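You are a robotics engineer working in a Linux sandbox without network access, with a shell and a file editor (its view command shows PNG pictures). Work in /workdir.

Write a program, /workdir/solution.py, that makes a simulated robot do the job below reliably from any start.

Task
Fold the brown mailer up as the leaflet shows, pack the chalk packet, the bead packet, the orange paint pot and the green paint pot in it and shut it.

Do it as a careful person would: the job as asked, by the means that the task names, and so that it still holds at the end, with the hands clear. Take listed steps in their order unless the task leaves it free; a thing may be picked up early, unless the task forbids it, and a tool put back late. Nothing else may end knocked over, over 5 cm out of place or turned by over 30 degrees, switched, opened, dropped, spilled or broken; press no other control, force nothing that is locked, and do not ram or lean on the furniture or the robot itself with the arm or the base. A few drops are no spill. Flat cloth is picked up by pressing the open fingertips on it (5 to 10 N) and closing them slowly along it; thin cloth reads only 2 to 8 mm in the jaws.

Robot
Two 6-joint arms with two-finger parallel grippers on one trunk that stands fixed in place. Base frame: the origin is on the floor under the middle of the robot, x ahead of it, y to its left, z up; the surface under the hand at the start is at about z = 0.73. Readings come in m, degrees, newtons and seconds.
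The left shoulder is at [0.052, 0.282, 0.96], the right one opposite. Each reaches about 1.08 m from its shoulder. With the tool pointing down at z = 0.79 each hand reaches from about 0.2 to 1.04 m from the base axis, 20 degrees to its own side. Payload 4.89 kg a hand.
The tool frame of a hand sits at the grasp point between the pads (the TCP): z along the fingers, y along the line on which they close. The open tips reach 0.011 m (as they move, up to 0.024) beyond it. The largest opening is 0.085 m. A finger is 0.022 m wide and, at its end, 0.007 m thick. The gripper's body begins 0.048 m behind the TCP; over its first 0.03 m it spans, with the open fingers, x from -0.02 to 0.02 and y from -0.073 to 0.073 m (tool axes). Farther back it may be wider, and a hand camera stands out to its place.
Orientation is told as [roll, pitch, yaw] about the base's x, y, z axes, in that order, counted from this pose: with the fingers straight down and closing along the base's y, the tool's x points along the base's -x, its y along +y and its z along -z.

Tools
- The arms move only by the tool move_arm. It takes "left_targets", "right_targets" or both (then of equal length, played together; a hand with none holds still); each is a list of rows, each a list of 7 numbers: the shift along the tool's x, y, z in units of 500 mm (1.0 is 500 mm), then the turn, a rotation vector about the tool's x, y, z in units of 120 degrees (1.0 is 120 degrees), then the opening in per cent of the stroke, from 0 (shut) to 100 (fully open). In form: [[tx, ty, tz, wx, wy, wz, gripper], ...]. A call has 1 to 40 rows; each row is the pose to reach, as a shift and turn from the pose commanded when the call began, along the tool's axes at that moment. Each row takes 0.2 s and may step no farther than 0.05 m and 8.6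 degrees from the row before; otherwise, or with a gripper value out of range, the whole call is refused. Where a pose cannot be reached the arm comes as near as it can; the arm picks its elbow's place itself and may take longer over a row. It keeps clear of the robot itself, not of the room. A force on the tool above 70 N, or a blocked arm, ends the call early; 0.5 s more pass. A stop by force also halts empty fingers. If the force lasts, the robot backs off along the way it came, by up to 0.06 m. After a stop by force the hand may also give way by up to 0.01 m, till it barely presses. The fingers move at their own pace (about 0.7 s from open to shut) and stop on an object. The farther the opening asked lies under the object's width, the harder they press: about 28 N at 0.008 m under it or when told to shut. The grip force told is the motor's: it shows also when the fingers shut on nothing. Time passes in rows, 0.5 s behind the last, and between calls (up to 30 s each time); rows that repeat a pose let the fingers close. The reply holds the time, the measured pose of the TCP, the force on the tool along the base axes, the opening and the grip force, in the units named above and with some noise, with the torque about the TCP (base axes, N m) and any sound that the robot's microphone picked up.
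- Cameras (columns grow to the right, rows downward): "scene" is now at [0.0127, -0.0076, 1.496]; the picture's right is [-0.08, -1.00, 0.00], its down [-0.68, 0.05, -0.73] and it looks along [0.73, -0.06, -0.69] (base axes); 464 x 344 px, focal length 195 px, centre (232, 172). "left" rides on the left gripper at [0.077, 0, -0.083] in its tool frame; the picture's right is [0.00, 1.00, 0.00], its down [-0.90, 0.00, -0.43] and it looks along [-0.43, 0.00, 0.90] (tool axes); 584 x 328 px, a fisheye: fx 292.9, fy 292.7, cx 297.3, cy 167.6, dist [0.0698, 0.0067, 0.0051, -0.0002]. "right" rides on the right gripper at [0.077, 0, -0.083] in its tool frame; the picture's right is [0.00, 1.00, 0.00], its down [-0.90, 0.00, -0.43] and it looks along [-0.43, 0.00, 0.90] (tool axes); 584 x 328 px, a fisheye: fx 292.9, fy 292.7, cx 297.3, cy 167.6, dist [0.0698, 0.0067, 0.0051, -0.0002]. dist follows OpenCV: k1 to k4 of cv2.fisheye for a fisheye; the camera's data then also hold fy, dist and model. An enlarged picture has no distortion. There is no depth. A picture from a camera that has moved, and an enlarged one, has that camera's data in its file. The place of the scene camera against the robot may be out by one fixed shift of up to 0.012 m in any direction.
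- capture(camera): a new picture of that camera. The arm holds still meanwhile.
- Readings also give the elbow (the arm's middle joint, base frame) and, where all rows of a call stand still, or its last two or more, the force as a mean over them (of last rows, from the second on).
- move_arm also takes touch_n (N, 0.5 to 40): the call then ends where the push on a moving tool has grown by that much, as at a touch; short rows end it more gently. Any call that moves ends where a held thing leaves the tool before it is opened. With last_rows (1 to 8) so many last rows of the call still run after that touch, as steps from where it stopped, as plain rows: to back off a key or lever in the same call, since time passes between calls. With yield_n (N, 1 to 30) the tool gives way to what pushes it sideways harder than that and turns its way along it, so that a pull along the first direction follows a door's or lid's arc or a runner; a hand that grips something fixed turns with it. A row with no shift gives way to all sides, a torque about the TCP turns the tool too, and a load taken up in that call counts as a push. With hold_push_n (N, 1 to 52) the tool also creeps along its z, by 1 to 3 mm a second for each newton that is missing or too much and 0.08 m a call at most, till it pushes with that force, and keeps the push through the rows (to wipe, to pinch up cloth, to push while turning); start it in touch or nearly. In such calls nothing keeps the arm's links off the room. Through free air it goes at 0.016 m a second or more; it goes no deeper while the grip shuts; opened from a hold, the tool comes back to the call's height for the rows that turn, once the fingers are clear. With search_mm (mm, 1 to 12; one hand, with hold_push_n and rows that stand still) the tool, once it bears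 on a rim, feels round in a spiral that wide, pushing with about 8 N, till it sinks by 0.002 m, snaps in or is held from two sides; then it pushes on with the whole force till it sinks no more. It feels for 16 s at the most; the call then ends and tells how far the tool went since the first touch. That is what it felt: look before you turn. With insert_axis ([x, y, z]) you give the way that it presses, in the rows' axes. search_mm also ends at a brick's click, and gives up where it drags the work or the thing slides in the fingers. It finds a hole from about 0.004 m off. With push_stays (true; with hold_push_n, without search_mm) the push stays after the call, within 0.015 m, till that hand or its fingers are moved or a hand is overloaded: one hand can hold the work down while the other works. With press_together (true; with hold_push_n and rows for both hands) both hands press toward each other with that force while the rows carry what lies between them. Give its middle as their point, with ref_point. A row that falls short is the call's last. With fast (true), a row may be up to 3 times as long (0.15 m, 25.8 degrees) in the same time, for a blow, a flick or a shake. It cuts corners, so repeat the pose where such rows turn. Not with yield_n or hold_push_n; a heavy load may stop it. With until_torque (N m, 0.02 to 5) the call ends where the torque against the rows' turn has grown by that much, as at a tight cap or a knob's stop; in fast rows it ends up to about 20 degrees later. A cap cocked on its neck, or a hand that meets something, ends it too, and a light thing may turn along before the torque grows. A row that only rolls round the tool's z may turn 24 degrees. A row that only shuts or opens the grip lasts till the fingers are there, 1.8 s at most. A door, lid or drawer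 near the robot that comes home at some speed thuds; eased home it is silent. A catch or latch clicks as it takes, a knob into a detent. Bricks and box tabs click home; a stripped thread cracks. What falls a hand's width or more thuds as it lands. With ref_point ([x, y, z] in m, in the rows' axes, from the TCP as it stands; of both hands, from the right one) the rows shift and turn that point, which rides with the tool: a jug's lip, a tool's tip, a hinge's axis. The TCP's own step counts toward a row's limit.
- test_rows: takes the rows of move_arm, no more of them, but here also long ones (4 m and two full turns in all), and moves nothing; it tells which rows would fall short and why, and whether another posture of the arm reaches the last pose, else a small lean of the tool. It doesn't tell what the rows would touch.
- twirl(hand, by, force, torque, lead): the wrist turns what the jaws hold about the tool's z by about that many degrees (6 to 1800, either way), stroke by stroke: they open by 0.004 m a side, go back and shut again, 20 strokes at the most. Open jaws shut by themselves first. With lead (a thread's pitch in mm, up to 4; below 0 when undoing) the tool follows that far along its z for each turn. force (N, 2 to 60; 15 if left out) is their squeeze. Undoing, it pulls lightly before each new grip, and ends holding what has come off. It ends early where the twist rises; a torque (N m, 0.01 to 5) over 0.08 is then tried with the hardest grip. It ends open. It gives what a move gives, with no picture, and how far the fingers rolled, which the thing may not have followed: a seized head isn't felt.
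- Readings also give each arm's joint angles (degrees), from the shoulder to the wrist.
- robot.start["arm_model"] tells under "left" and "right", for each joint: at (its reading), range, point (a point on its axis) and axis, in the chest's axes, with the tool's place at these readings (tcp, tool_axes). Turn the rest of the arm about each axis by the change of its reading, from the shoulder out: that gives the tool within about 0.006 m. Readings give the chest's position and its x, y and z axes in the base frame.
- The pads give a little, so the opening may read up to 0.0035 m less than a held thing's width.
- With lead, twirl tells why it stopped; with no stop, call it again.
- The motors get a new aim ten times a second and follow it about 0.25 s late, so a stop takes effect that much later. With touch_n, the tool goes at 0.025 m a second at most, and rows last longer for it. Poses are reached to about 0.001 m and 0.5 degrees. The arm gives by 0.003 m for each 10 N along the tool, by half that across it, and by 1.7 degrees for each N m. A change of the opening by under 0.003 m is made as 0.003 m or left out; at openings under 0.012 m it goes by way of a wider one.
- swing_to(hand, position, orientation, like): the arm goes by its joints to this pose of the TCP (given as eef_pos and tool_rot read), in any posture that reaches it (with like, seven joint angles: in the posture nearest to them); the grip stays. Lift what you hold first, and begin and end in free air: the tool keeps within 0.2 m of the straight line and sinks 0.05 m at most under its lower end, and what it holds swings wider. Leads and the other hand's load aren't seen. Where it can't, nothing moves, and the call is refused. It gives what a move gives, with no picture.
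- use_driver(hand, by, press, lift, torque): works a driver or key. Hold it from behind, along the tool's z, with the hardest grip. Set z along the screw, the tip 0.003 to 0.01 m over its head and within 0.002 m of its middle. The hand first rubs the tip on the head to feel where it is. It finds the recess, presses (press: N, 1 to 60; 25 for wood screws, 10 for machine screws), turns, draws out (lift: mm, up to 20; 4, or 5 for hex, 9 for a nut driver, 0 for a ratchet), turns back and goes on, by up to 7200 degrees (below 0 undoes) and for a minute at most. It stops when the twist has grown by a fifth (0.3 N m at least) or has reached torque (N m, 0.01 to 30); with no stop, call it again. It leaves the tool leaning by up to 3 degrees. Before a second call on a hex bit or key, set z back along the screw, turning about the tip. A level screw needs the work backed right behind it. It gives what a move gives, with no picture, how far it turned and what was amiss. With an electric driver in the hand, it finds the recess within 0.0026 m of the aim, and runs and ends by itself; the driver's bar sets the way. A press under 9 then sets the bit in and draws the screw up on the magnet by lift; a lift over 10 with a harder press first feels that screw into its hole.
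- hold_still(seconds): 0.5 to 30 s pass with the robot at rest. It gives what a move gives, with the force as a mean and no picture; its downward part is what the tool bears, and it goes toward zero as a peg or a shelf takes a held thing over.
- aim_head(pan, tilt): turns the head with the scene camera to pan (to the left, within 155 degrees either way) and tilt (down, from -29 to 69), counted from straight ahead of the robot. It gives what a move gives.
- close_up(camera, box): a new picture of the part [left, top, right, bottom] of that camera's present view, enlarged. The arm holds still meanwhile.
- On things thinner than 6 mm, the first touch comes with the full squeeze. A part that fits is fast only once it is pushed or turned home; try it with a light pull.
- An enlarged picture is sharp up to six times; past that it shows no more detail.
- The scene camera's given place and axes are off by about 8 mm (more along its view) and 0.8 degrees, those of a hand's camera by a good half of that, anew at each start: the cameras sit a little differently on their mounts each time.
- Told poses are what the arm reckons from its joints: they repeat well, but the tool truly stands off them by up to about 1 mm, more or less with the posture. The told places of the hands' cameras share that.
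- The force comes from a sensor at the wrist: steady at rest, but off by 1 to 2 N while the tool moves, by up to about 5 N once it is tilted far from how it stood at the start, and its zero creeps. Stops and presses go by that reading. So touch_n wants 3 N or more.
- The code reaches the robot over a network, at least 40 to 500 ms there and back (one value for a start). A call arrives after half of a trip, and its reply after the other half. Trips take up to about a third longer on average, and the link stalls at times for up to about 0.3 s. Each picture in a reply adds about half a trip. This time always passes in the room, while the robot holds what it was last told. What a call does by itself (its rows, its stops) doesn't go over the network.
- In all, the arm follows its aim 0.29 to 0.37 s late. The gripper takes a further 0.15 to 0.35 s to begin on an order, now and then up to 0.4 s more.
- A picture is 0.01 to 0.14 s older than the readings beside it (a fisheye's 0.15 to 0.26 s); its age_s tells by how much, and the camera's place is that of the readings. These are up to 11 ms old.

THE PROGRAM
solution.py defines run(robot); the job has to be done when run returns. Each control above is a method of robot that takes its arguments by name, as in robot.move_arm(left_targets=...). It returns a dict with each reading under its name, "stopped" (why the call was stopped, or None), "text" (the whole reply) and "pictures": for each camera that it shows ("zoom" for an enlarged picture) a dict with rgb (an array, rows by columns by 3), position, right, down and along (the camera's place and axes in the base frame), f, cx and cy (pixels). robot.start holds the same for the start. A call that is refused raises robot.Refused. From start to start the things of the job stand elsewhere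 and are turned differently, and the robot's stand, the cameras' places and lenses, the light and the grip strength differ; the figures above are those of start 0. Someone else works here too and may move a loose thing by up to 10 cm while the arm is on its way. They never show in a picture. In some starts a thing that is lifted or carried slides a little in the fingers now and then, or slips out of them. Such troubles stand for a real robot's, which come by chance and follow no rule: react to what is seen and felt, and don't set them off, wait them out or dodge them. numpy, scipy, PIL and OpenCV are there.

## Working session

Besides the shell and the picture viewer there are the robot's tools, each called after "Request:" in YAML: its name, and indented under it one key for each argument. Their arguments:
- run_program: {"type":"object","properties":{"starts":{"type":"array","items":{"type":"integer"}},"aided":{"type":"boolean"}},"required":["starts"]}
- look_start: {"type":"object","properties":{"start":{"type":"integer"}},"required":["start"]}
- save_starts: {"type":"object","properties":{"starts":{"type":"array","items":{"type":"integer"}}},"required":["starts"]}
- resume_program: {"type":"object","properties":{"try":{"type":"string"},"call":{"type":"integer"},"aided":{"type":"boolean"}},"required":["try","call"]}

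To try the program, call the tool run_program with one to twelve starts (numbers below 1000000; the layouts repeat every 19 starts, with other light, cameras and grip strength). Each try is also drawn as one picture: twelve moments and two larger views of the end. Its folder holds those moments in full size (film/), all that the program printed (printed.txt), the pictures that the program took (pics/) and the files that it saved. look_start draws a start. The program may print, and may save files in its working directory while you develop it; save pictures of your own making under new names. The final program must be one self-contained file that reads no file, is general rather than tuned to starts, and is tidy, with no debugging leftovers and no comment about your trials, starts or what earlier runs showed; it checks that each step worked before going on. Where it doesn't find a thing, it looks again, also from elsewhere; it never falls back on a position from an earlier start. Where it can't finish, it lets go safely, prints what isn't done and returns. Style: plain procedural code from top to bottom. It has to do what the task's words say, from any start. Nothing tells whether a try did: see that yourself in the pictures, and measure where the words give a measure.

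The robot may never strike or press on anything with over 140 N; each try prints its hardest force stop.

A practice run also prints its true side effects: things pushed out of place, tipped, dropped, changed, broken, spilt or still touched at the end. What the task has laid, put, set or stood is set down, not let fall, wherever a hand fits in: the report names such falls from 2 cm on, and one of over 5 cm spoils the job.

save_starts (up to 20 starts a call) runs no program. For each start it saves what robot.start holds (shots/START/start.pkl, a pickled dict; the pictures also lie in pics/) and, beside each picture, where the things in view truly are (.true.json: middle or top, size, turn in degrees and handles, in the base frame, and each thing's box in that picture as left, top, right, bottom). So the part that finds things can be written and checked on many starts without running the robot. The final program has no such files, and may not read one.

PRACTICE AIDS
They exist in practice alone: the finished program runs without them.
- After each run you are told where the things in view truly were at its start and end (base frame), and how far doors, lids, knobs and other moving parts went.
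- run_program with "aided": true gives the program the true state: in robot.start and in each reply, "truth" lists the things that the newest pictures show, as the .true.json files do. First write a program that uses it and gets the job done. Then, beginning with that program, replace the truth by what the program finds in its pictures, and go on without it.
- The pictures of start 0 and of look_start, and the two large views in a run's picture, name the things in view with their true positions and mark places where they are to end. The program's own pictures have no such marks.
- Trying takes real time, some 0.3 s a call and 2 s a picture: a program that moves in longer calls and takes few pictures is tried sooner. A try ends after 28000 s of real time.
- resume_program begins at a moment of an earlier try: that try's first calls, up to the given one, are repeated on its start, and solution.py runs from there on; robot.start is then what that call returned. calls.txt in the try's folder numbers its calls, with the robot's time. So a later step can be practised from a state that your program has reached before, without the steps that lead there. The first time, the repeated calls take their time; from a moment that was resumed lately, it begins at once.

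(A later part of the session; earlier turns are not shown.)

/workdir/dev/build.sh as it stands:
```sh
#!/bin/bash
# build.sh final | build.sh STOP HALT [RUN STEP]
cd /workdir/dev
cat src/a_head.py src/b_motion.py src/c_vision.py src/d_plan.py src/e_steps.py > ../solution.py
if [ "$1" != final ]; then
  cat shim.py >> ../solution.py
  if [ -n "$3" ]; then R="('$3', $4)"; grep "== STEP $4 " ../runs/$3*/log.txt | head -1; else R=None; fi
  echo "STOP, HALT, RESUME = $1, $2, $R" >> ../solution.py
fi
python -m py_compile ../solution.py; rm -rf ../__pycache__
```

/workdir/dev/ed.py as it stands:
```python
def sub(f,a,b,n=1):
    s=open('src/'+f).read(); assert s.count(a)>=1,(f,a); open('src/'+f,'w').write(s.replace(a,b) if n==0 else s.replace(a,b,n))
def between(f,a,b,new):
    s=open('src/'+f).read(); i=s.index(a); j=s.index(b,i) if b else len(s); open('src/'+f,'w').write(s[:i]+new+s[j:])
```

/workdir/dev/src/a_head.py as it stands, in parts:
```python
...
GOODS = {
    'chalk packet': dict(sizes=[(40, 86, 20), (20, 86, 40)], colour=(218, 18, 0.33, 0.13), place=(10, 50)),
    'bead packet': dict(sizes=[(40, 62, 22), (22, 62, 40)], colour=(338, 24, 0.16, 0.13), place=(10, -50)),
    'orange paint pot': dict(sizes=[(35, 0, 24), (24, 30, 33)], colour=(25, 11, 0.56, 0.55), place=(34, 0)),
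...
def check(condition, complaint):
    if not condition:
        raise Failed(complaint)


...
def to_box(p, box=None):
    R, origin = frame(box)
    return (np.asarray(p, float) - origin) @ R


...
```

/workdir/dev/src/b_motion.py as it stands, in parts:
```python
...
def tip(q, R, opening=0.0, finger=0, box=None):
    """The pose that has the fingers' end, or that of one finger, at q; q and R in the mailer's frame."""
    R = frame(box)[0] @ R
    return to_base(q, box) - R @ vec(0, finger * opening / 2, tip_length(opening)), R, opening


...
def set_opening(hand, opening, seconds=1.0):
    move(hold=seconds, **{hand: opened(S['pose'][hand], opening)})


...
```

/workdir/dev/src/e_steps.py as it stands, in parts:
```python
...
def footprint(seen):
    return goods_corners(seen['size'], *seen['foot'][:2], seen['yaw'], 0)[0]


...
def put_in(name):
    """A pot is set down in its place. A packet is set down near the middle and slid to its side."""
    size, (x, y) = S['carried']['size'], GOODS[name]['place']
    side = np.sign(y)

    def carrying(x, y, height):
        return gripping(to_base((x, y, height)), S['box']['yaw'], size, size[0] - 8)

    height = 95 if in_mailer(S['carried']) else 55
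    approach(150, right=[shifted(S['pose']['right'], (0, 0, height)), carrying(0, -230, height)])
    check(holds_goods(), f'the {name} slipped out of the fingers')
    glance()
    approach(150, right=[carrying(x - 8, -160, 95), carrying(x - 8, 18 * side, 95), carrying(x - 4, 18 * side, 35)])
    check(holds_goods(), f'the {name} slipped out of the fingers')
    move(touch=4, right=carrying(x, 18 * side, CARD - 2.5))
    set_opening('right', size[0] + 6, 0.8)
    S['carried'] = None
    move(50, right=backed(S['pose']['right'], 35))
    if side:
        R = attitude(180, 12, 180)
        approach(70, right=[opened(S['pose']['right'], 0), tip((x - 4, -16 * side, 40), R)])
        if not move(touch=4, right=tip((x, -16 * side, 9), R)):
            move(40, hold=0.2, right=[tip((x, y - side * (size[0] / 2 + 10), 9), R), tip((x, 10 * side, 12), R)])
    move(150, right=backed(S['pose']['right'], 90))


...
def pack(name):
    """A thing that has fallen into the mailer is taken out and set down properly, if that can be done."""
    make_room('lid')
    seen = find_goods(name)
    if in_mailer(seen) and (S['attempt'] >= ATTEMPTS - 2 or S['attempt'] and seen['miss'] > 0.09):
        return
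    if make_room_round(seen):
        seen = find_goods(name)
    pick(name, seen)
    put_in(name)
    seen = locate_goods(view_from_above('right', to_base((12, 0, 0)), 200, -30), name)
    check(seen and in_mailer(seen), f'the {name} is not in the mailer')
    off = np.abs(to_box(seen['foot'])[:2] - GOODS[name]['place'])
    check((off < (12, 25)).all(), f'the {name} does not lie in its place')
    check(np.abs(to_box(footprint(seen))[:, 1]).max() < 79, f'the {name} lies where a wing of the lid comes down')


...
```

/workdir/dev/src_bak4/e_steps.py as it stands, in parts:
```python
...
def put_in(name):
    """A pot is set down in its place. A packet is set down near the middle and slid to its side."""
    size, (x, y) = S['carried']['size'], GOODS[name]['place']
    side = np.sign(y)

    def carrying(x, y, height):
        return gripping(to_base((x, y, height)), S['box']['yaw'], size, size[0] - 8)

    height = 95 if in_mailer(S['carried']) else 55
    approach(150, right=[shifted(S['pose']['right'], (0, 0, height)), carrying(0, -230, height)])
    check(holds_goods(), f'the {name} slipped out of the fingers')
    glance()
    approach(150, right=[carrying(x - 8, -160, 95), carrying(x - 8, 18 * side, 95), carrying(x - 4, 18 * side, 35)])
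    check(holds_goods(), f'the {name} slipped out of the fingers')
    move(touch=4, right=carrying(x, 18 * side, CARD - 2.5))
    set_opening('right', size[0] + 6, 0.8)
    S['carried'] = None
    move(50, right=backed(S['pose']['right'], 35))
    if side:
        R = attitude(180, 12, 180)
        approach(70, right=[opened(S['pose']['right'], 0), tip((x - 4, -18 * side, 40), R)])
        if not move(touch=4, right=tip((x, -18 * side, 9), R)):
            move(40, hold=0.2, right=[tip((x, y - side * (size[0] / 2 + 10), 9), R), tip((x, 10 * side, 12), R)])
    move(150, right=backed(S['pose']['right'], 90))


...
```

View /workdir/dev/f103.png

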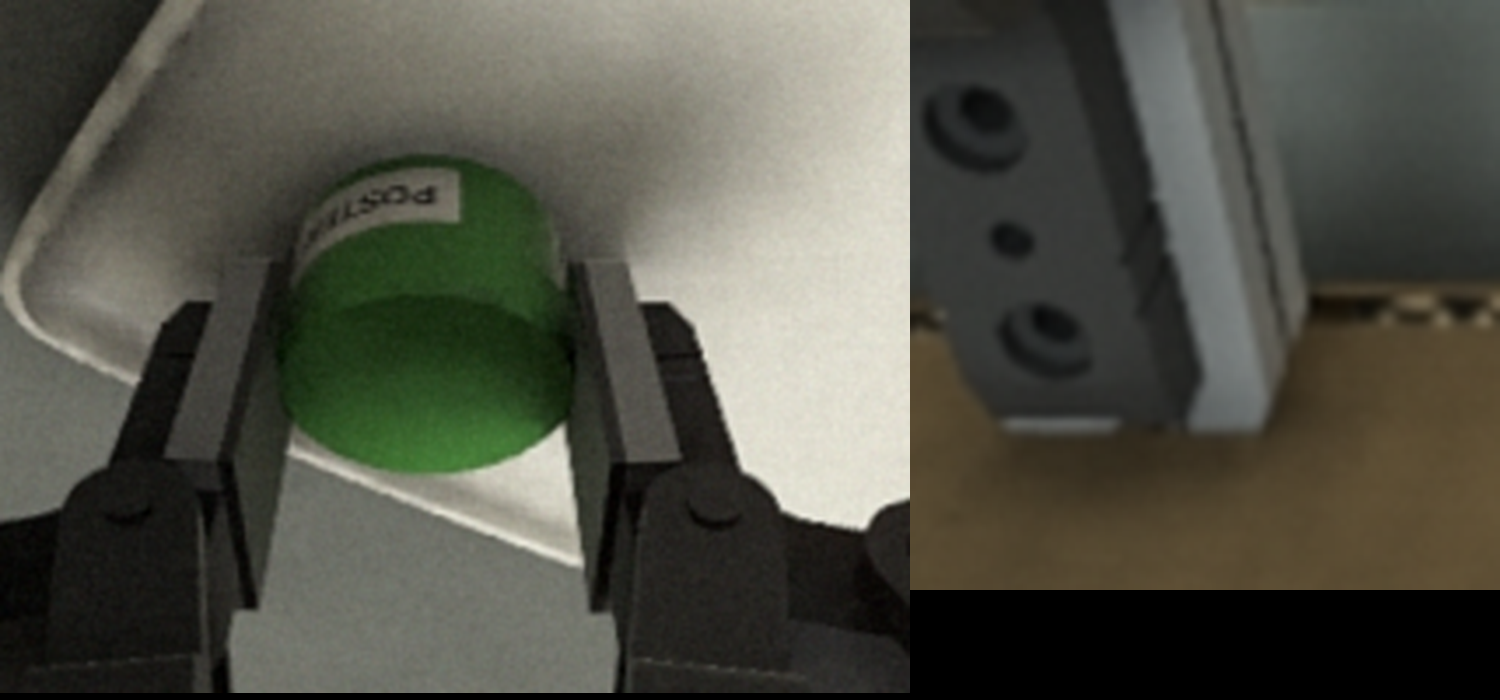

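```bash
cd /workdir/dev; python - <<'E'
from ed import *
sub('a_head.py','place=(10, 50)','place=(10, 53)')
sub('a_head.py','place=(10, -50)','place=(10, -53)')
sub('e_steps.py','tip((x - 4, -16 * side, 40), R)','tip((x - 4, -18 * side, 40), R)')
sub('e_steps.py','tip((x, -16 * side, 9), R)','tip((x, -18 * side, 9), R)')
sub('e_steps.py',"set_opening('right', size[0] + 6, 0.8)","set_opening('right', size[0] + 4.5, 0.8)")
sub('e_steps.py',"""    check(np.abs(to_box(footprint(seen))[:, 1]).max() < 79, f'the {name} lies where a wing of the lid comes down')
""","")
E
diff src/e_steps.py src_bak4/e_steps.py | head -90; ./build.sh None False; cat summ.sh
```

```text
272c272
<     set_opening('right', size[0] + 4.5, 0.8)
---
>     set_opening('right', size[0] + 6, 0.8)
364,368c364,365
< def tuck_in():
<     """The right hand bends the tuck flap in behind the front wall while the left one lowers the lid.
< 
<     The left finger bears near the hinge, so that it keeps the mailer from sliding away.
<     """
---
> def shut_lid():
>     """The right hand bends the tuck flap in behind the front wall while the left one lowers the lid."""
371,380c368,382
<     move(40, left=[on_lid(46), on_lid(50)])
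<     approach(150, right=[tip((-130, -70, 175), attitude(225, 55, 180)), on_tuck(48, 50, 48, 45),
<                          on_tuck(48, 50, 48, 10)])
<     move(40, hold=0.4, right=[on_tuck(48, angle, 48) for angle in np.linspace(50, 135, 10)])
<     for lid, tuck, radius in ((54, 134, 43), (61, 130, 37), (68, 124, 30), (74, 117, 22)):
<         move(30, hold=0.4, left=on_lid(lid + 6), right=on_tuck(lid, tuck, radius))
<         check(force('left')[2] < 18, 'the tuck flap has caught on the front wall')
<     move(80, right=on_tuck(74, 117, 22, 40))
<     move(30, hold=0.4, left=on_lid(88))
<     move(100, left=on_lid(88, 80))
---
>     move(40, left=[on_lid(46), on_lid(51)])
>     approach(150, right=[tip((-130, -70, 175), attitude(225, 55, 180)), on_tuck(50, 50, 45, 45),
>                          on_tuck(50, 50, 45, 10)])
>     move(40, hold=0.4, right=[on_tuck(50, angle, 45) for angle in np.linspace(50, 124, 10)])
>     for lid, tuck, radius in ((56, 124, 42), (62, 123, 37), (68, 120, 30), (74, 114, 22)):
>         move(30, hold=0.4, left=on_lid(lid), right=on_tuck(lid, tuck, radius))
>         check(force('left')[2] < 14, 'the tuck flap has caught on the front wall')
>     move(80, right=on_tuck(74, 114, 22, 40))
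>     for lid in range(80, 106, 4):
>         move(30, hold=0.4, left=on_lid(lid))
>         if force('left')[2] > 12:
>             break
>     height = tip_height('left')
>     move(100, left=on_lid(90, 80))
>     check(height < WALL + 4.5, 'the lid does not go down')
382c384
<     S['box'].update(lid=85, tuck=90)
---
>     S['box'].update(lid=90, tuck=90)
384,394c386,387
< 
< 
< def shut_lid():
<     """Press the lid home, let go of it, and feel whether it has stayed down."""
<     approach(left=[tip((-10, 130, 200), attitude(180, 20, 90)), on_lid(90, 35, 85)])
<     move(touch=10, left=on_lid(90, -6, 85))
<     press('left', 14)
<     approach(30, left=on_lid(90, 15, 85))
<     touched = move(touch=3, left=on_lid(90, -6, 85))
<     height = tip_height('left')
<     move(100, left=on_lid(90, 80, 85))
---
>     approach(left=tip((-10, 135, 215), attitude(90, 35, 90)))
>     box, share = locate_mailer([take('left')], dict(lid=8, front=3))
396,398c389
<     check(touched and abs(height - LID_HINGE[2]) < 4, 'the lid does not stay shut')
<     S['box']['lid'] = 90
<     look()
---
>     check(share > 0.6 and box['lid'] > 82, 'the lid does not stay shut')
439,440c430
<     ('tuck the flap in', tuck_in),
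<     ('press the lid shut', shut_lid)]
---
>     ('shut the lid', shut_lid)]
#!/bin/bash
for d in /workdir/runs/$1_*; do echo "## $(basename $d) $(grep '^END' $d/log.txt | cut -c5-)"; grep -h "XX\|!!\|DRAW\|EAR OUT\|FINAL" $d/log.txt | grep -v "click\|left the tool" | cut -c1-${2:-200}; done
```

Request:
run_program:
  starts: [68,69,70,71,72,73,74,75,76,77,78,84]
  aided: true

```text
start 68: the program ran to its end; ended at 894 s after 347 calls; force stops 0; side effects: none; picture: runs/066_start68/film.png
truly, at the start (base frame, m): brown mailer middle [0.736, 0.191, 0.731], turned -32.0 degrees; chalk packet middle [0.754, -0.178, 0.744], turned 174.0 degrees; brown mailer inside top [0.738, 0.195, 0.733], turned -32.0 degrees; bead packet middle [0.682, -0.171, 0.745], turned 174.0 degrees; orange paint pot middle [0.765, -0.071, 0.746], turned 174.0 degrees; green paint pot middle [0.693, -0.064, 0.746], turned 174.0 degrees; brown mailer left inner wall middle [0.57, 0.293, 0.731], turned to 0.0 degrees (shut 90.0, open 0.0); brown mailer left front ear middle [0.592, 0.174, 0.731], turned to -0.0 degrees (shut 90.0, open 0.0); brown mailer left wall top middle [0.6, 0.275, 0.731], turned to 0.0 degrees (shut 90.0, open 0.0); brown mailer left outer wall middle [0.631, 0.256, 0.731], turned to -0.0 degrees (shut 90.0, open 0.0); goods tray middle [0.721, -0.139, 0.736], turned 174.0 degrees; brown mailer left back ear middle [0.686, 0.328, 0.731], turned to 0.0 degrees (shut 90.0, open 0.0); brown mailer front wall middle [0.688, 0.114, 0.731], turned to 0.0 degrees (shut 90.0, open 0.0); brown mailer back wall middle [0.784, 0.269, 0.731], turned to -0.0 degrees (shut 90.0, open 0.0); brown mailer left lid wing middle [0.743, 0.4, 0.731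], turned to 0.0 degrees (shut 90.0, open 0.0); brown mailer right front ear middle [0.785, 0.055, 0.731], turned to -0.0 degrees (shut 90.0, open 0.0)
truly, at the end (base frame, m): brown mailer middle [0.671, 0.242, 0.731], turned -89.0 degrees; chalk packet middle [0.679, 0.297, 0.743], turned 90.0 degrees; brown mailer inside top [0.675, 0.242, 0.733], turned -89.0 degrees; bead packet middle [0.679, 0.186, 0.744], turned 92.0 degrees; orange paint pot middle [0.706, 0.241, 0.745], turned 149.0 degrees; green paint pot middle [0.657, 0.242, 0.745], turned 146.0 degrees; brown mailer left wall top middle [0.67, 0.33, 0.797], turned to 79.6 degrees (shut 90.0, open 0.0); brown mailer left front ear middle [0.637, 0.329, 0.763], turned to 89.5 degrees (shut 90.0, open 0.0); brown mailer left outer wall middle [0.67, 0.333, 0.764], turned to 89.7 degrees (shut 90.0, open 0.0); brown mailer left lid wing middle [0.671, 0.322, 0.77], turned to 89.0 degrees (shut 90.0, open 0.0); brown mailer left inner wall middle [0.67, 0.326, 0.766], turned to 99.7 degrees (shut 90.0, open 0.0); brown mailer left back ear middle [0.702, 0.33, 0.762], turned to 89.5 degrees (shut 90.0, open 0.0); brown mailer front wall middle [0.612, 0.241, 0.764], turned to 89.3 degrees (shut 90.0, open 0.0); brown mailer tuck flap middle [0.615, 0.241, 0.763], turned to 88.3 degrees (shut 90.0, open 0.0); brown mailer lid middle [0.672, 0.242, 0.794], turned to 91.3 degrees (shut 90.0, open 0.0)
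truly, parts that move: brown mailer left inner wall turns from 90 (shut) to 0 (open) degrees: 0 at the start, 0 to 126.2 on the way, 99.7 at the end; brown mailer left front ear turns from 90 (shut) to 0 (open) degrees: -0 at the start, -76.9 to 146.2 on the way, 89.5 at the end; brown mailer left wall top turns from 90 (shut) to 0 (open) degrees: 0 at the start, -3.3 to 81.1 on the way, 79.6 at the end; brown mailer left outer wall turns from 90 (shut) to 0 (open) degrees: -0 at the start, -0.1 to 90.5 on the way, 89.7 at the end; brown mailer left back ear turns from 90 (shut) to 0 (open) degrees: 0 at the start, -64.6 to 149.3 on the way, 89.5 at the end; brown mailer front wall turns from 90 (shut) to 0 (open) degrees: 0 at the start, 0 to 160.8 on the way, 89.3 at the end; brown mailer back wall turns from 90 (shut) to 0 (open) degrees: -0 at the start, -0 to 158.9 on the way, 91 at the end; brown mailer left lid wing turns from 90 (shut) to 0 (open) degrees: 0 at the start, 0 to 91.8 on the way, 89 at the end
The mailer is folded, packed and shut.

start 69: the program ran to its end; ended at 812 s after 339 calls; force stops 0; side effects: none; picture: runs/066_start69/film.png
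truly, at the start (base frame, m): brown mailer middle [0.705, 0.172, 0.731], turned -117.0 degrees; chalk packet middle [0.798, -0.174, 0.744], turned 86.0 degrees; brown mailer inside top [0.709, 0.17, 0.733], turned -117.0 degrees; bead packet middle [0.804, -0.103, 0.745], turned 86.0 degrees; orange paint pot middle [0.905, -0.183, 0.746], turned 86.0 degrees; green paint pot middle [0.911, -0.111, 0.746], turned 86.0 degrees; brown mailer front wall middle [0.624, 0.214, 0.731], turned to 0.0 degrees (shut 90.0, open 0.0); brown mailer left front ear middle [0.677, 0.314, 0.731], turned to -0.0 degrees (shut 90.0, open 0.0); brown mailer right front ear middle [0.574, 0.112, 0.731], turned to -0.0 degrees (shut 90.0, open 0.0); brown mailer left outer wall middle [0.762, 0.282, 0.731], turned to -0.0 degrees (shut 90.0, open 0.0); brown mailer left wall top middle [0.778, 0.314, 0.731], turned to 0.0 degrees (shut 90.0, open 0.0); brown mailer right outer wall middle [0.649, 0.062, 0.731], turned to -0.0 degrees (shut 90.0, open 0.0); brown mailer left inner wall middle [0.794, 0.346, 0.731], turned to 0.0 degrees (shut 90.0, open 0.0); brown mailer back wall middle [0.787, 0.131, 0.731], turned to -0.0 degrees (shut 90.0, open 0.0); brown mailer right wall top middle [0.633, 0.03, 0.731], turned to 0.0 degrees (shut 90.0, open 0.0); brown mailer left back ear middle [0.837, 0.233, 0.731], turned to 0.0 degrees (shut 90.0, open 0.0)
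truly, at the end (base frame, m): brown mailer middle [0.707, 0.213, 0.731], turned -91.0 degrees; chalk packet middle [0.718, 0.269, 0.743], turned 88.0 degrees; brown mailer inside top [0.711, 0.213, 0.733], turned -91.0 degrees; bead packet middle [0.715, 0.158, 0.744], turned 89.0 degrees; orange paint pot middle [0.742, 0.213, 0.745], turned 67.0 degrees; green paint pot middle [0.699, 0.214, 0.745], turned 64.0 degrees; brown mailer left wall top middle [0.708, 0.301, 0.797], turned to 79.6 degrees (shut 90.0, open 0.0); brown mailer left front ear middle [0.675, 0.302, 0.763], turned to 89.5 degrees (shut 90.0, open 0.0); brown mailer left outer wall middle [0.708, 0.304, 0.764], turned to 89.7 degrees (shut 90.0, open 0.0); brown mailer left lid wing middle [0.709, 0.293, 0.77], turned to 89.0 degrees (shut 90.0, open 0.0); brown mailer left inner wall middle [0.708, 0.297, 0.766], turned to 99.8 degrees (shut 90.0, open 0.0); brown mailer front wall middle [0.647, 0.215, 0.764], turned to 89.3 degrees (shut 90.0, open 0.0); brown mailer left back ear middle [0.74, 0.3, 0.762], turned to 89.5 degrees (shut 90.0, open 0.0); brown mailer tuck flap middle [0.65, 0.214, 0.763], turned to 88.4 degrees (shut 90.0, open 0.0)
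truly, parts that move: brown mailer front wall turns from 90 (shut) to 0 (open) degrees: 0 at the start, 0 to 161 on the way, 89.3 at the end; brown mailer left front ear turns from 90 (shut) to 0 (open) degrees: -0 at the start, -77.5 to 146 on the way, 89.5 at the end; brown mailer right front ear turns from 90 (shut) to 0 (open) degrees: -0 at the start, -77.5 to 147.5 on the way, 89.5 at the end; brown mailer left outer wall turns from 90 (shut) to 0 (open) degrees: -0 at the start, -0.1 to 90.5 on the way, 89.7 at the end; brown mailer left wall top turns from 90 (shut) to 0 (open) degrees: 0 at the start, -3.3 to 80.9 on the way, 79.6 at the end; brown mailer right outer wall turns from 90 (shut) to 0 (open) degrees: -0 at the start, -0.1 to 90.4 on the way, 89.7 at the end; brown mailer left inner wall turns from 90 (shut) to 0 (open) degrees: 0 at the start, -0.1 to 127.6 on the way, 99.8 at the end; brown mailer back wall turns from 90 (shut) to 0 (open) degrees: -0 at the start, -0 to 160.2 on the way, 91.1 at the end
The mailer is folded, packed and shut.

start 70: the program ran to its end; ended at 816 s after 359 calls; force stops 0; side effects: none; picture: runs/066_start70/film.png
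truly, at the start (base frame, m): brown mailer middle [0.721, 0.202, 0.731], turned -124.0 degrees; chalk packet middle [0.666, -0.164, 0.744], turned 8.0 degrees; brown mailer inside top [0.725, 0.2, 0.733], turned -124.0 degrees; bead packet middle [0.737, -0.154, 0.745], turned 8.0 degrees; orange paint pot middle [0.681, -0.27, 0.746], turned 8.0 degrees; green paint pot middle [0.752, -0.26, 0.746], turned 8.0 degrees; brown mailer right front ear middle [0.583, 0.158, 0.731], turned to -0.0 degrees (shut 90.0, open 0.0); brown mailer right outer wall middle [0.652, 0.1, 0.731], turned to -0.0 degrees (shut 90.0, open 0.0); brown mailer front wall middle [0.646, 0.253, 0.731], turned to 0.0 degrees (shut 90.0, open 0.0); brown mailer right wall top middle [0.632, 0.07, 0.731], turned to 0.0 degrees (shut 90.0, open 0.0); brown mailer right inner wall middle [0.612, 0.041, 0.731], turned to 0.0 degrees (shut 90.0, open 0.0); brown mailer right back ear middle [0.732, 0.057, 0.731], turned to 0.0 degrees (shut 90.0, open 0.0); brown mailer back wall middle [0.797, 0.151, 0.731], turned to -0.0 degrees (shut 90.0, open 0.0); brown mailer left front ear middle [0.71, 0.347, 0.731], turned to -0.0 degrees (shut 90.0, open 0.0); goods tray middle [0.707, -0.194, 0.736], turned 8.0 degrees; brown mailer left outer wall middle [0.79, 0.305, 0.731], turned to -0.0 degrees (shut 90.0, open 0.0)
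truly, at the end (base frame, m): brown mailer middle [0.704, 0.199, 0.731], turned -89.0 degrees; chalk packet middle [0.708, 0.256, 0.743], turned -89.0 degrees; brown mailer inside top [0.708, 0.2, 0.733], turned -89.0 degrees; bead packet middle [0.708, 0.143, 0.744], turned -90.0 degrees; orange paint pot middle [0.731, 0.2, 0.745], turned -4.0 degrees; green paint pot middle [0.686, 0.199, 0.745], turned -5.0 degrees; brown mailer left wall top middle [0.702, 0.287, 0.797], turned to 79.5 degrees (shut 90.0, open 0.0); brown mailer left front ear middle [0.669, 0.286, 0.763], turned to 89.5 degrees (shut 90.0, open 0.0); brown mailer left outer wall middle [0.702, 0.29, 0.764], turned to 89.7 degrees (shut 90.0, open 0.0); brown mailer left inner wall middle [0.702, 0.283, 0.766], turned to 99.8 degrees (shut 90.0, open 0.0); goods tray middle [0.707, -0.194, 0.736], turned 8.0 degrees; brown mailer left lid wing middle [0.703, 0.279, 0.77], turned to 89.0 degrees (shut 90.0, open 0.0)
truly, parts that move: brown mailer right front ear turns from 90 (shut) to 0 (open) degrees: -0 at the start, -77.3 to 147.4 on the way, 89.5 at the end; brown mailer right outer wall turns from 90 (shut) to 0 (open) degrees: -0 at the start, -0.1 to 90.4 on the way, 89.7 at the end; brown mailer front wall turns from 90 (shut) to 0 (open) degrees: 0 at the start, 0 to 161 on the way, 89.3 at the end; brown mailer right wall top turns from 90 (shut) to 0 (open) degrees: 0 at the start, -3.2 to 80.4 on the way, 78.4 at the end; brown mailer right inner wall turns from 90 (shut) to 0 (open) degrees: 0 at the start, 0 to 122 on the way, 100.4 at the end; brown mailer right back ear turns from 90 (shut) to 0 (open) degrees: 0 at the start, -70.3 to 147.1 on the way, 89.5 at the end; brown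 mailer back wall turns from 90 (shut) to 0 (open) degrees: -0 at the start, -0 to 160.3 on the way, 91 at the end; brown mailer left front ear turns from 90 (shut) to 0 (open) degrees: -0 at the start, -77.3 to 147.6 on the way, 89.5 at the end
pack the orange paint pot: the orange paint pot is not in the fingers
The mailer is folded, packed and shut.

start 71: the program ran to its end; ended at 857 s after 353 calls; force stops 0; side effects: none; picture: runs/066_start71/film.png
truly, at the start (base frame, m): brown mailer middle [0.719, 0.107, 0.731], turned -72.0 degrees; chalk packet middle [0.878, -0.278, 0.744], turned 173.0 degrees; brown mailer inside top [0.723, 0.108, 0.733], turned -72.0 degrees; bead packet middle [0.807, -0.269, 0.745], turned 173.0 degrees; orange paint pot middle [0.891, -0.171, 0.746], turned 173.0 degrees; green paint pot middle [0.819, -0.163, 0.746], turned 173.0 degrees; brown mailer front wall middle [0.632, 0.079, 0.731], turned to 0.0 degrees (shut 90.0, open 0.0); brown mailer left front ear middle [0.599, 0.188, 0.731], turned to -0.0 degrees (shut 90.0, open 0.0); brown mailer left outer wall middle [0.682, 0.225, 0.731], turned to -0.0 degrees (shut 90.0, open 0.0); brown mailer left wall top middle [0.671, 0.259, 0.731], turned to 0.0 degrees (shut 90.0, open 0.0); brown mailer left inner wall middle [0.661, 0.293, 0.731], turned to 0.0 degrees (shut 90.0, open 0.0); brown mailer right front ear middle [0.668, -0.029, 0.731], turned to -0.0 degrees (shut 90.0, open 0.0); brown mailer left back ear middle [0.771, 0.243, 0.731], turned to 0.0 degrees (shut 90.0, open 0.0); brown mailer back wall middle [0.807, 0.135, 0.731], turned to -0.0 degrees (shut 90.0, open 0.0); brown mailer right outer wall middle [0.757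, -0.011, 0.731], turned to -0.0 degrees (shut 90.0, open 0.0); brown mailer right wall top middle [0.767, -0.045, 0.731], turned to 0.0 degrees (shut 90.0, open 0.0)
truly, at the end (base frame, m): brown mailer middle [0.731, 0.151, 0.731], turned -89.0 degrees; chalk packet middle [0.738, 0.207, 0.743], turned 92.0 degrees; brown mailer inside top [0.735, 0.151, 0.733], turned -89.0 degrees; bead packet middle [0.739, 0.096, 0.744], turned 90.0 degrees; orange paint pot middle [0.764, 0.151, 0.745], turned 157.0 degrees; green paint pot middle [0.718, 0.151, 0.745], turned 155.0 degrees
truly, parts that move: brown mailer front wall turns from 90 (shut) to 0 (open) degrees: 0 at the start, 0 to 161 on the way, 89.3 at the end; brown mailer left front ear turns from 90 (shut) to 0 (open) degrees: -0 at the start, -77.5 to 148.9 on the way, 89.5 at the end; brown mailer left outer wall turns from 90 (shut) to 0 (open) degrees: -0 at the start, -0.1 to 90.5 on the way, 89.7 at the end; brown mailer left wall top turns from 90 (shut) to 0 (open) degrees: 0 at the start, -3.2 to 81.2 on the way, 78.9 at the end; brown mailer left inner wall turns from 90 (shut) to 0 (open) degrees: 0 at the start, -0.1 to 125.8 on the way, 100.6 at the end; brown mailer right front ear turns from 90 (shut) to 0 (open) degrees: -0 at the start, -77.5 to 149.4 on the way, 89.5 at the end; brown mailer left back ear turns from 90 (shut) to 0 (open) degrees: 0 at the start, -60.7 to 147.3 on the way, 89.5 at the end; brown mailer back wall turns from 90 (shut) to 0 (open) degrees: -0 at the start, -0 to 157.6 on the way, 91.1 at the end
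The mailer is folded, packed and shut.

start 72: the program ran to its end; ended at 890 s after 351 calls; force stops 0; side effects: none; picture: runs/066_start72/film.png
truly, at the start (base frame, m): brown mailer middle [0.723, 0.073, 0.731], turned -119.0 degrees; chalk packet middle [0.804, -0.35, 0.744], turned 131.0 degrees; brown mailer inside top [0.726, 0.071, 0.733], turned -119.0 degrees; bead packet middle [0.757, -0.295, 0.745], turned 131.0 degrees; orange paint pot middle [0.885, -0.281, 0.746], turned 131.0 degrees; green paint pot middle [0.838, -0.226, 0.746], turned 131.0 degrees; brown mailer right front ear middle [0.588, 0.018, 0.731], turned to -0.0 degrees (shut 90.0, open 0.0); brown mailer front wall middle [0.643, 0.117, 0.731], turned to 0.0 degrees (shut 90.0, open 0.0); brown mailer right outer wall middle [0.662, -0.035, 0.731], turned to -0.0 degrees (shut 90.0, open 0.0); goods tray middle [0.807, -0.3, 0.736], turned 131.0 degrees; brown mailer right wall top middle [0.644, -0.066, 0.731], turned to 0.0 degrees (shut 90.0, open 0.0); brown mailer left front ear middle [0.7, 0.216, 0.731], turned to -0.0 degrees (shut 90.0, open 0.0); brown mailer right inner wall middle [0.627, -0.097, 0.731], turned to 0.0 degrees (shut 90.0, open 0.0); brown mailer left outer wall middle [0.783, 0.18, 0.731], turned to -0.0 degrees (shut 90.0, open 0.0); brown mailer right back ear middle [0.745, -0.071, 0.731], turned to 0.0 degrees (shut 90.0, open 0.0); brown mailer back wall middle [0.802, 0.028, 0.731], turned to -0.0 degrees (shut 90.0, open 0.0)
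truly, at the end (base frame, m): brown mailer middle [0.699, 0.09, 0.731], turned -88.0 degrees; chalk packet middle [0.705, 0.145, 0.743], turned 90.0 degrees; brown mailer inside top [0.703, 0.09, 0.733], turned -88.0 degrees; bead packet middle [0.707, 0.034, 0.744], turned 93.0 degrees; orange paint pot middle [0.732, 0.091, 0.745], turned 122.0 degrees; green paint pot middle [0.684, 0.09, 0.745], turned 118.0 degrees
truly, parts that move: brown mailer right front ear turns from 90 (shut) to 0 (open) degrees: -0 at the start, -78.2 to 149.5 on the way, 89.5 at the end; brown mailer front wall turns from 90 (shut) to 0 (open) degrees: 0 at the start, 0 to 161.2 on the way, 89.3 at the end; brown mailer right outer wall turns from 90 (shut) to 0 (open) degrees: -0 at the start, -0.1 to 90.4 on the way, 89.7 at the end; brown mailer right wall top turns from 90 (shut) to 0 (open) degrees: 0 at the start, -3.3 to 80.1 on the way, 78.3 at the end; brown mailer left front ear turns from 90 (shut) to 0 (open) degrees: -0 at the start, -78.2 to 148.4 on the way, 89.5 at the end; brown mailer right inner wall turns from 90 (shut) to 0 (open) degrees: 0 at the start, 0 to 123.3 on the way, 100.8 at the end; brown mailer left outer wall turns from 90 (shut) to 0 (open) degrees: -0 at the start, -0.1 to 90.5 on the way, 89.7 at the end; brown mailer right back ear turns from 90 (shut) to 0 (open) degrees: 0 at the start, -69.5 to 147.8 on the way, 89.5 at the end
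The mailer is folded, packed and shut.

start 73: the program ran to its end; ended at 791 s after 345 calls; force stops 0; side effects: none; picture: runs/066_start73/film.png
truly, at the start (base frame, m): brown mailer middle [0.691, 0.141, 0.731], turned -128.0 degrees; chalk packet middle [0.737, -0.286, 0.744], turned 71.0 degrees; brown mailer inside top [0.694, 0.138, 0.733], turned -128.0 degrees; bead packet middle [0.761, -0.218, 0.745], turned 71.0 degrees; orange paint pot middle [0.838, -0.32, 0.746], turned 71.0 degrees; green paint pot middle [0.862, -0.252, 0.746], turned 71.0 degrees; brown mailer front wall middle [0.619, 0.197, 0.731], turned to 0.0 degrees (shut 90.0, open 0.0); brown mailer left front ear middle [0.69, 0.286, 0.731], turned to -0.0 degrees (shut 90.0, open 0.0); brown mailer left outer wall middle [0.767, 0.238, 0.731], turned to -0.0 degrees (shut 90.0, open 0.0); goods tray middle [0.782, -0.263, 0.736], turned 71.0 degrees; brown mailer right front ear middle [0.55, 0.107, 0.731], turned to -0.0 degrees (shut 90.0, open 0.0); brown mailer back wall middle [0.763, 0.084, 0.731], turned to -0.0 degrees (shut 90.0, open 0.0); brown mailer right outer wall middle [0.615, 0.044, 0.731], turned to -0.0 degrees (shut 90.0, open 0.0); brown mailer left wall top middle [0.79, 0.266, 0.731], turned to 0.0 degrees (shut 90.0, open 0.0); brown mailer left back ear middle [0.832, 0.174, 0.731], turned to 0.0 degrees (shut 90.0, open 0.0); brown mailer right wall top middle [0.592, 0.015, 0.731], turned to 0.0 degrees (shut 90.0, open 0.0)
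truly, at the end (base frame, m): brown mailer middle [0.71, 0.139, 0.731], turned -91.0 degrees; chalk packet middle [0.719, 0.195, 0.743], turned 89.0 degrees; brown mailer inside top [0.714, 0.139, 0.733], turned -91.0 degrees; bead packet middle [0.712, 0.083, 0.744], turned 87.0 degrees; orange paint pot middle [0.741, 0.139, 0.745], turned 63.0 degrees; green paint pot middle [0.697, 0.14, 0.745], turned 58.0 degrees
truly, parts that move: brown mailer front wall turns from 90 (shut) to 0 (open) degrees: 0 at the start, 0 to 161.1 on the way, 89.2 at the end; brown mailer left front ear turns from 90 (shut) to 0 (open) degrees: -0 at the start, -77.8 to 146.4 on the way, 89.5 at the end; brown mailer left outer wall turns from 90 (shut) to 0 (open) degrees: -0 at the start, -0.1 to 90.4 on the way, 89.7 at the end; brown mailer right front ear turns from 90 (shut) to 0 (open) degrees: -0 at the start, -77.8 to 148.1 on the way, 89.5 at the end; brown mailer back wall turns from 90 (shut) to 0 (open) degrees: -0 at the start, -0 to 160.6 on the way, 91.2 at the end; brown mailer right outer wall turns from 90 (shut) to 0 (open) degrees: -0 at the start, -0.1 to 90.4 on the way, 89.7 at the end; brown mailer left wall top turns from 90 (shut) to 0 (open) degrees: 0 at the start, -3.2 to 81.3 on the way, 79.4 at the end; brown mailer left back ear turns from 90 (shut) to 0 (open) degrees: 0 at the start, -71.2 to 149.6 on the way, 89.5 at the end
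The mailer is folded, packed and shut.

start 74: the program ran to its end; ended at 788 s after 338 calls; force stops 0; side effects: none; picture: runs/066_start74/film.png
truly, at the start (base frame, m): brown mailer middle [0.696, 0.162, 0.731], turned -93.0 degrees; chalk packet middle [0.723, -0.224, 0.744], turned 45.0 degrees; brown mailer inside top [0.7, 0.162, 0.733], turned -93.0 degrees; bead packet middle [0.774, -0.173, 0.745], turned 45.0 degrees; orange paint pot middle [0.799, -0.299, 0.746], turned 45.0 degrees; green paint pot middle [0.85, -0.248, 0.746], turned 45.0 degrees; goods tray middle [0.774, -0.223, 0.736], turned 45.0 degrees; brown mailer front wall middle [0.605, 0.168, 0.731], turned to 0.0 degrees (shut 90.0, open 0.0); brown mailer left front ear middle [0.613, 0.281, 0.731], turned to -0.0 degrees (shut 90.0, open 0.0); brown mailer right front ear middle [0.599, 0.054, 0.731], turned to -0.0 degrees (shut 90.0, open 0.0); brown mailer right inner wall middle [0.684, -0.032, 0.731], turned to 0.0 degrees (shut 90.0, open 0.0); brown mailer left outer wall middle [0.704, 0.285, 0.731], turned to -0.0 degrees (shut 90.0, open 0.0); brown mailer right wall top middle [0.687, 0.003, 0.731], turned to 0.0 degrees (shut 90.0, open 0.0); brown mailer left wall top middle [0.706, 0.321, 0.731], turned to 0.0 degrees (shut 90.0, open 0.0); brown mailer right outer wall middle [0.689, 0.039, 0.731], turned to -0.0 degrees (shut 90.0, open 0.0); brown mailer left inner wall middle [0.708, 0.356, 0.731], turned to 0.0 degrees (shut 90.0, open 0.0)
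truly, at the end (base frame, m): brown mailer middle [0.703, 0.172, 0.731], turned -89.0 degrees; chalk packet middle [0.709, 0.228, 0.743], turned 90.0 degrees; brown mailer inside top [0.707, 0.172, 0.733], turned -89.0 degrees; bead packet middle [0.707, 0.115, 0.744], turned 90.0 degrees; orange paint pot middle [0.735, 0.172, 0.745], turned 36.0 degrees; green paint pot middle [0.688, 0.172, 0.745], turned 33.0 degrees; brown mailer left wall top middle [0.702, 0.259, 0.797], turned to 79.5 degrees (shut 90.0, open 0.0); brown mailer left front ear middle [0.668, 0.259, 0.763], turned to 89.5 degrees (shut 90.0, open 0.0); brown mailer left outer wall middle [0.701, 0.263, 0.764], turned to 89.7 degrees (shut 90.0, open 0.0); brown mailer left inner wall middle [0.702, 0.256, 0.766], turned to 99.9 degrees (shut 90.0, open 0.0)
truly, parts that move: brown mailer front wall turns from 90 (shut) to 0 (open) degrees: 0 at the start, 0 to 161.1 on the way, 89.3 at the end; brown mailer left front ear turns from 90 (shut) to 0 (open) degrees: -0 at the start, -77.7 to 151.1 on the way, 89.5 at the end; brown mailer right front ear turns from 90 (shut) to 0 (open) degrees: -0 at the start, -77.7 to 148.2 on the way, 89.5 at the end; brown mailer right inner wall turns from 90 (shut) to 0 (open) degrees: 0 at the start, 0 to 122.7 on the way, 101 at the end; brown mailer left outer wall turns from 90 (shut) to 0 (open) degrees: -0 at the start, -0.1 to 90.5 on the way, 89.7 at the end; brown mailer right wall top turns from 90 (shut) to 0 (open) degrees: 0 at the start, -3.1 to 80.9 on the way, 77.8 at the end; brown mailer left wall top turns from 90 (shut) to 0 (open) degrees: 0 at the start, -3.4 to 81.2 on the way, 79.5 at the end; brown mailer right outer wall turns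 from 90 (shut) to 0 (open) degrees: -0 at the start, -0.1 to 90.4 on the way, 89.7 at the end
The mailer is folded, packed and shut.

start 75: the program ran to its end; ended at 825 s after 352 calls; force stops 1, the hardest at 70 N; side effects: none; picture: runs/066_start75/film.png
truly, at the start (base frame, m): brown mailer middle [0.787, 0.187, 0.731], turned -69.0 degrees; chalk packet middle [0.886, -0.292, 0.744], turned 161.0 degrees; brown mailer inside top [0.791, 0.188, 0.733], turned -69.0 degrees; bead packet middle [0.818, -0.268, 0.745], turned 161.0 degrees; orange paint pot middle [0.921, -0.191, 0.746], turned 161.0 degrees; green paint pot middle [0.853, -0.167, 0.746], turned 161.0 degrees; goods tray middle [0.863, -0.247, 0.736], turned 161.0 degrees; brown mailer front wall middle [0.702, 0.154, 0.731], turned to 0.0 degrees (shut 90.0, open 0.0); brown mailer left front ear middle [0.663, 0.261, 0.731], turned to -0.0 degrees (shut 90.0, open 0.0); brown mailer right front ear middle [0.743, 0.048, 0.731], turned to -0.0 degrees (shut 90.0, open 0.0); brown mailer left outer wall middle [0.743, 0.302, 0.731], turned to -0.0 degrees (shut 90.0, open 0.0); brown mailer left wall top middle [0.731, 0.335, 0.731], turned to 0.0 degrees (shut 90.0, open 0.0); brown mailer left inner wall middle [0.718, 0.368, 0.731], turned to 0.0 degrees (shut 90.0, open 0.0); brown mailer right outer wall middle [0.831, 0.071, 0.731], turned to -0.0 degrees (shut 90.0, open 0.0); brown mailer right inner wall middle [0.856, 0.005, 0.731], turned to 0.0 degrees (shut 90.0, open 0.0); brown mailer right wall top middle [0.844, 0.038, 0.731], turned to 0.0 degrees (shut 90.0, open 0.0)
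truly, at the end (base frame, m): brown mailer middle [0.754, 0.151, 0.731], turned -87.0 degrees; chalk packet middle [0.758, 0.206, 0.743], turned 93.0 degrees; brown mailer inside top [0.758, 0.151, 0.733], turned -87.0 degrees; bead packet middle [0.763, 0.095, 0.744], turned 92.0 degrees; orange paint pot middle [0.786, 0.152, 0.745], turned 148.0 degrees; green paint pot middle [0.74, 0.149, 0.745], turned 146.0 degrees
truly, parts that move: brown mailer front wall turns from 90 (shut) to 0 (open) degrees: 0 at the start, 0 to 161 on the way, 89.3 at the end; brown mailer left front ear turns from 90 (shut) to 0 (open) degrees: -0 at the start, -77.5 to 150 on the way, 89.5 at the end; brown mailer right front ear turns from 90 (shut) to 0 (open) degrees: -0 at the start, -77.5 to 150.3 on the way, 89.5 at the end; brown mailer left outer wall turns from 90 (shut) to 0 (open) degrees: -0 at the start, -0.1 to 90.5 on the way, 89.7 at the end; brown mailer left wall top turns from 90 (shut) to 0 (open) degrees: 0 at the start, -3.2 to 80.8 on the way, 78.9 at the end; brown mailer left inner wall turns from 90 (shut) to 0 (open) degrees: 0 at the start, -0.1 to 125.5 on the way, 100.5 at the end; brown mailer right outer wall turns from 90 (shut) to 0 (open) degrees: -0 at the start, -0.1 to 90.4 on the way, 89.7 at the end; brown mailer right inner wall turns from 90 (shut) to 0 (open) degrees: 0 at the start, 0 to 124.1 on the way, 100.9 at the end
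The mailer is folded, packed and shut.

start 76: the program ran to its end; ended at 851 s after 345 calls; force stops 0; side effects: none; picture: runs/066_start76/film.png
truly, at the start (base frame, m): brown mailer middle [0.772, 0.201, 0.731], turned -97.0 degrees; chalk packet middle [0.897, -0.291, 0.744], turned 149.0 degrees; brown mailer inside top [0.776, 0.2, 0.733], turned -97.0 degrees; bead packet middle [0.836, -0.254, 0.745], turned 149.0 degrees; orange paint pot middle [0.952, -0.199, 0.746], turned 149.0 degrees; green paint pot middle [0.891, -0.162, 0.746], turned 149.0 degrees; brown mailer front wall middle [0.681, 0.211, 0.731], turned to 0.0 degrees (shut 90.0, open 0.0); brown mailer right front ear middle [0.669, 0.098, 0.731], turned to -0.0 degrees (shut 90.0, open 0.0); brown mailer left front ear middle [0.695, 0.324, 0.731], turned to -0.0 degrees (shut 90.0, open 0.0); brown mailer right outer wall middle [0.757, 0.078, 0.731], turned to -0.0 degrees (shut 90.0, open 0.0); brown mailer right wall top middle [0.753, 0.042, 0.731], turned to 0.0 degrees (shut 90.0, open 0.0); brown mailer right inner wall middle [0.749, 0.007, 0.731], turned to 0.0 degrees (shut 90.0, open 0.0); brown mailer left outer wall middle [0.786, 0.323, 0.731], turned to -0.0 degrees (shut 90.0, open 0.0); brown mailer back wall middle [0.863, 0.19, 0.731], turned to -0.0 degrees (shut 90.0, open 0.0); brown mailer right back ear middle [0.848, 0.077, 0.731], turned to 0.0 degrees (shut 90.0, open 0.0); brown mailer left wall top middle [0.79, 0.359, 0.731], turned to 0.0 degrees (shut 90.0, open 0.0)
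truly, at the end (base frame, m): brown mailer middle [0.726, 0.15, 0.731], turned -90.0 degrees; chalk packet middle [0.735, 0.203, 0.743], turned 89.0 degrees; brown mailer inside top [0.73, 0.15, 0.733], turned -90.0 degrees; bead packet middle [0.733, 0.094, 0.744], turned 89.0 degrees; orange paint pot middle [0.758, 0.148, 0.745], turned 134.0 degrees; green paint pot middle [0.709, 0.149, 0.745], turned 131.0 degrees
truly, parts that move: brown mailer front wall turns from 90 (shut) to 0 (open) degrees: 0 at the start, 0 to 161 on the way, 89.2 at the end; brown mailer right front ear turns from 90 (shut) to 0 (open) degrees: -0 at the start, -77.4 to 150 on the way, 89.5 at the end; brown mailer left front ear turns from 90 (shut) to 0 (open) degrees: -0 at the start, -77.4 to 150.9 on the way, 89.5 at the end; brown mailer right outer wall turns from 90 (shut) to 0 (open) degrees: -0 at the start, -0.1 to 90.4 on the way, 89.7 at the end; brown mailer right wall top turns from 90 (shut) to 0 (open) degrees: 0 at the start, -3.3 to 80.4 on the way, 78.5 at the end; brown mailer right inner wall turns from 90 (shut) to 0 (open) degrees: 0 at the start, 0 to 123.2 on the way, 100.4 at the end; brown mailer left outer wall turns from 90 (shut) to 0 (open) degrees: -0 at the start, -0.1 to 90.5 on the way, 89.7 at the end; brown mailer back wall turns from 90 (shut) to 0 (open) degrees: -0 at the start, -0 to 159.7 on the way, 91.2 at the end
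The mailer is folded, packed and shut.

start 77: the program ran to its end; ended at 832 s after 336 calls; force stops 0; side effects: none; picture: runs/066_start77/film.png
truly, at the start (base frame, m): brown mailer middle [0.638, 0.123, 0.731], turned -106.0 degrees; chalk packet middle [0.779, -0.358, 0.744], turned 170.0 degrees; brown mailer inside top [0.642, 0.122, 0.733], turned -106.0 degrees; bead packet middle [0.708, -0.346, 0.745], turned 170.0 degrees; orange paint pot middle [0.796, -0.253, 0.746], turned 170.0 degrees; green paint pot middle [0.725, -0.241, 0.746], turned 170.0 degrees; goods tray middle [0.749, -0.318, 0.736], turned 170.0 degrees; brown mailer front wall middle [0.55, 0.148, 0.731], turned to 0.0 degrees (shut 90.0, open 0.0); brown mailer left front ear middle [0.582, 0.257, 0.731], turned to -0.0 degrees (shut 90.0, open 0.0); brown mailer left outer wall middle [0.671, 0.242, 0.731], turned to -0.0 degrees (shut 90.0, open 0.0); brown mailer right front ear middle [0.521, 0.038, 0.731], turned to -0.0 degrees (shut 90.0, open 0.0); brown mailer right outer wall middle [0.605, 0.004, 0.731], turned to -0.0 degrees (shut 90.0, open 0.0); brown mailer left wall top middle [0.681, 0.277, 0.731], turned to 0.0 degrees (shut 90.0, open 0.0); brown mailer back wall middle [0.726, 0.099, 0.731], turned to -0.0 degrees (shut 90.0, open 0.0); brown mailer right wall top middle [0.595, -0.03, 0.731], turned to 0.0 degrees (shut 90.0, open 0.0); brown mailer left back ear middle [0.755, 0.209, 0.731], turned to 0.0 degrees (shut 90.0, open 0.0)
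truly, at the end (base frame, m): brown mailer middle [0.663, 0.117, 0.731], turned -89.0 degrees; chalk packet middle [0.669, 0.173, 0.743], turned 92.0 degrees; brown mailer inside top [0.667, 0.118, 0.733], turned -89.0 degrees; bead packet middle [0.67, 0.061, 0.744], turned 91.0 degrees; orange paint pot middle [0.696, 0.118, 0.745], turned 159.0 degrees; green paint pot middle [0.648, 0.116, 0.745], turned 157.0 degrees; goods tray middle [0.749, -0.318, 0.736], turned 170.0 degrees; brown mailer left wall top middle [0.661, 0.205, 0.797], turned to 80.2 degrees (shut 90.0, open 0.0); brown mailer left front ear middle [0.628, 0.204, 0.763], turned to 89.5 degrees (shut 90.0, open 0.0)
truly, parts that move: brown mailer front wall turns from 90 (shut) to 0 (open) degrees: 0 at the start, 0 to 161.1 on the way, 89.3 at the end; brown mailer left front ear turns from 90 (shut) to 0 (open) degrees: -0 at the start, -77.9 to 151.2 on the way, 89.5 at the end; brown mailer left outer wall turns from 90 (shut) to 0 (open) degrees: -0 at the start, -0.1 to 90.5 on the way, 89.7 at the end; brown mailer right front ear turns from 90 (shut) to 0 (open) degrees: -0 at the start, -77.9 to 151.2 on the way, 89.5 at the end; brown mailer right outer wall turns from 90 (shut) to 0 (open) degrees: -0 at the start, -0.1 to 90.4 on the way, 89.7 at the end; brown mailer left wall top turns from 90 (shut) to 0 (open) degrees: 0 at the start, -3.2 to 81.4 on the way, 80.2 at the end; brown mailer back wall turns from 90 (shut) to 0 (open) degrees: -0 at the start, -0 to 159.8 on the way, 91.1 at the end; brown mailer right wall top turns from 90 (shut) to 0 (open) degrees: 0 at the start, -3.2 to 80.2 on the way, 78.5 at the end
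The mailer is folded, packed and shut.

start 78: the program ran to its end; ended at 918 s after 349 calls; force stops 0; side effects: none; picture: runs/066_start78/film.png
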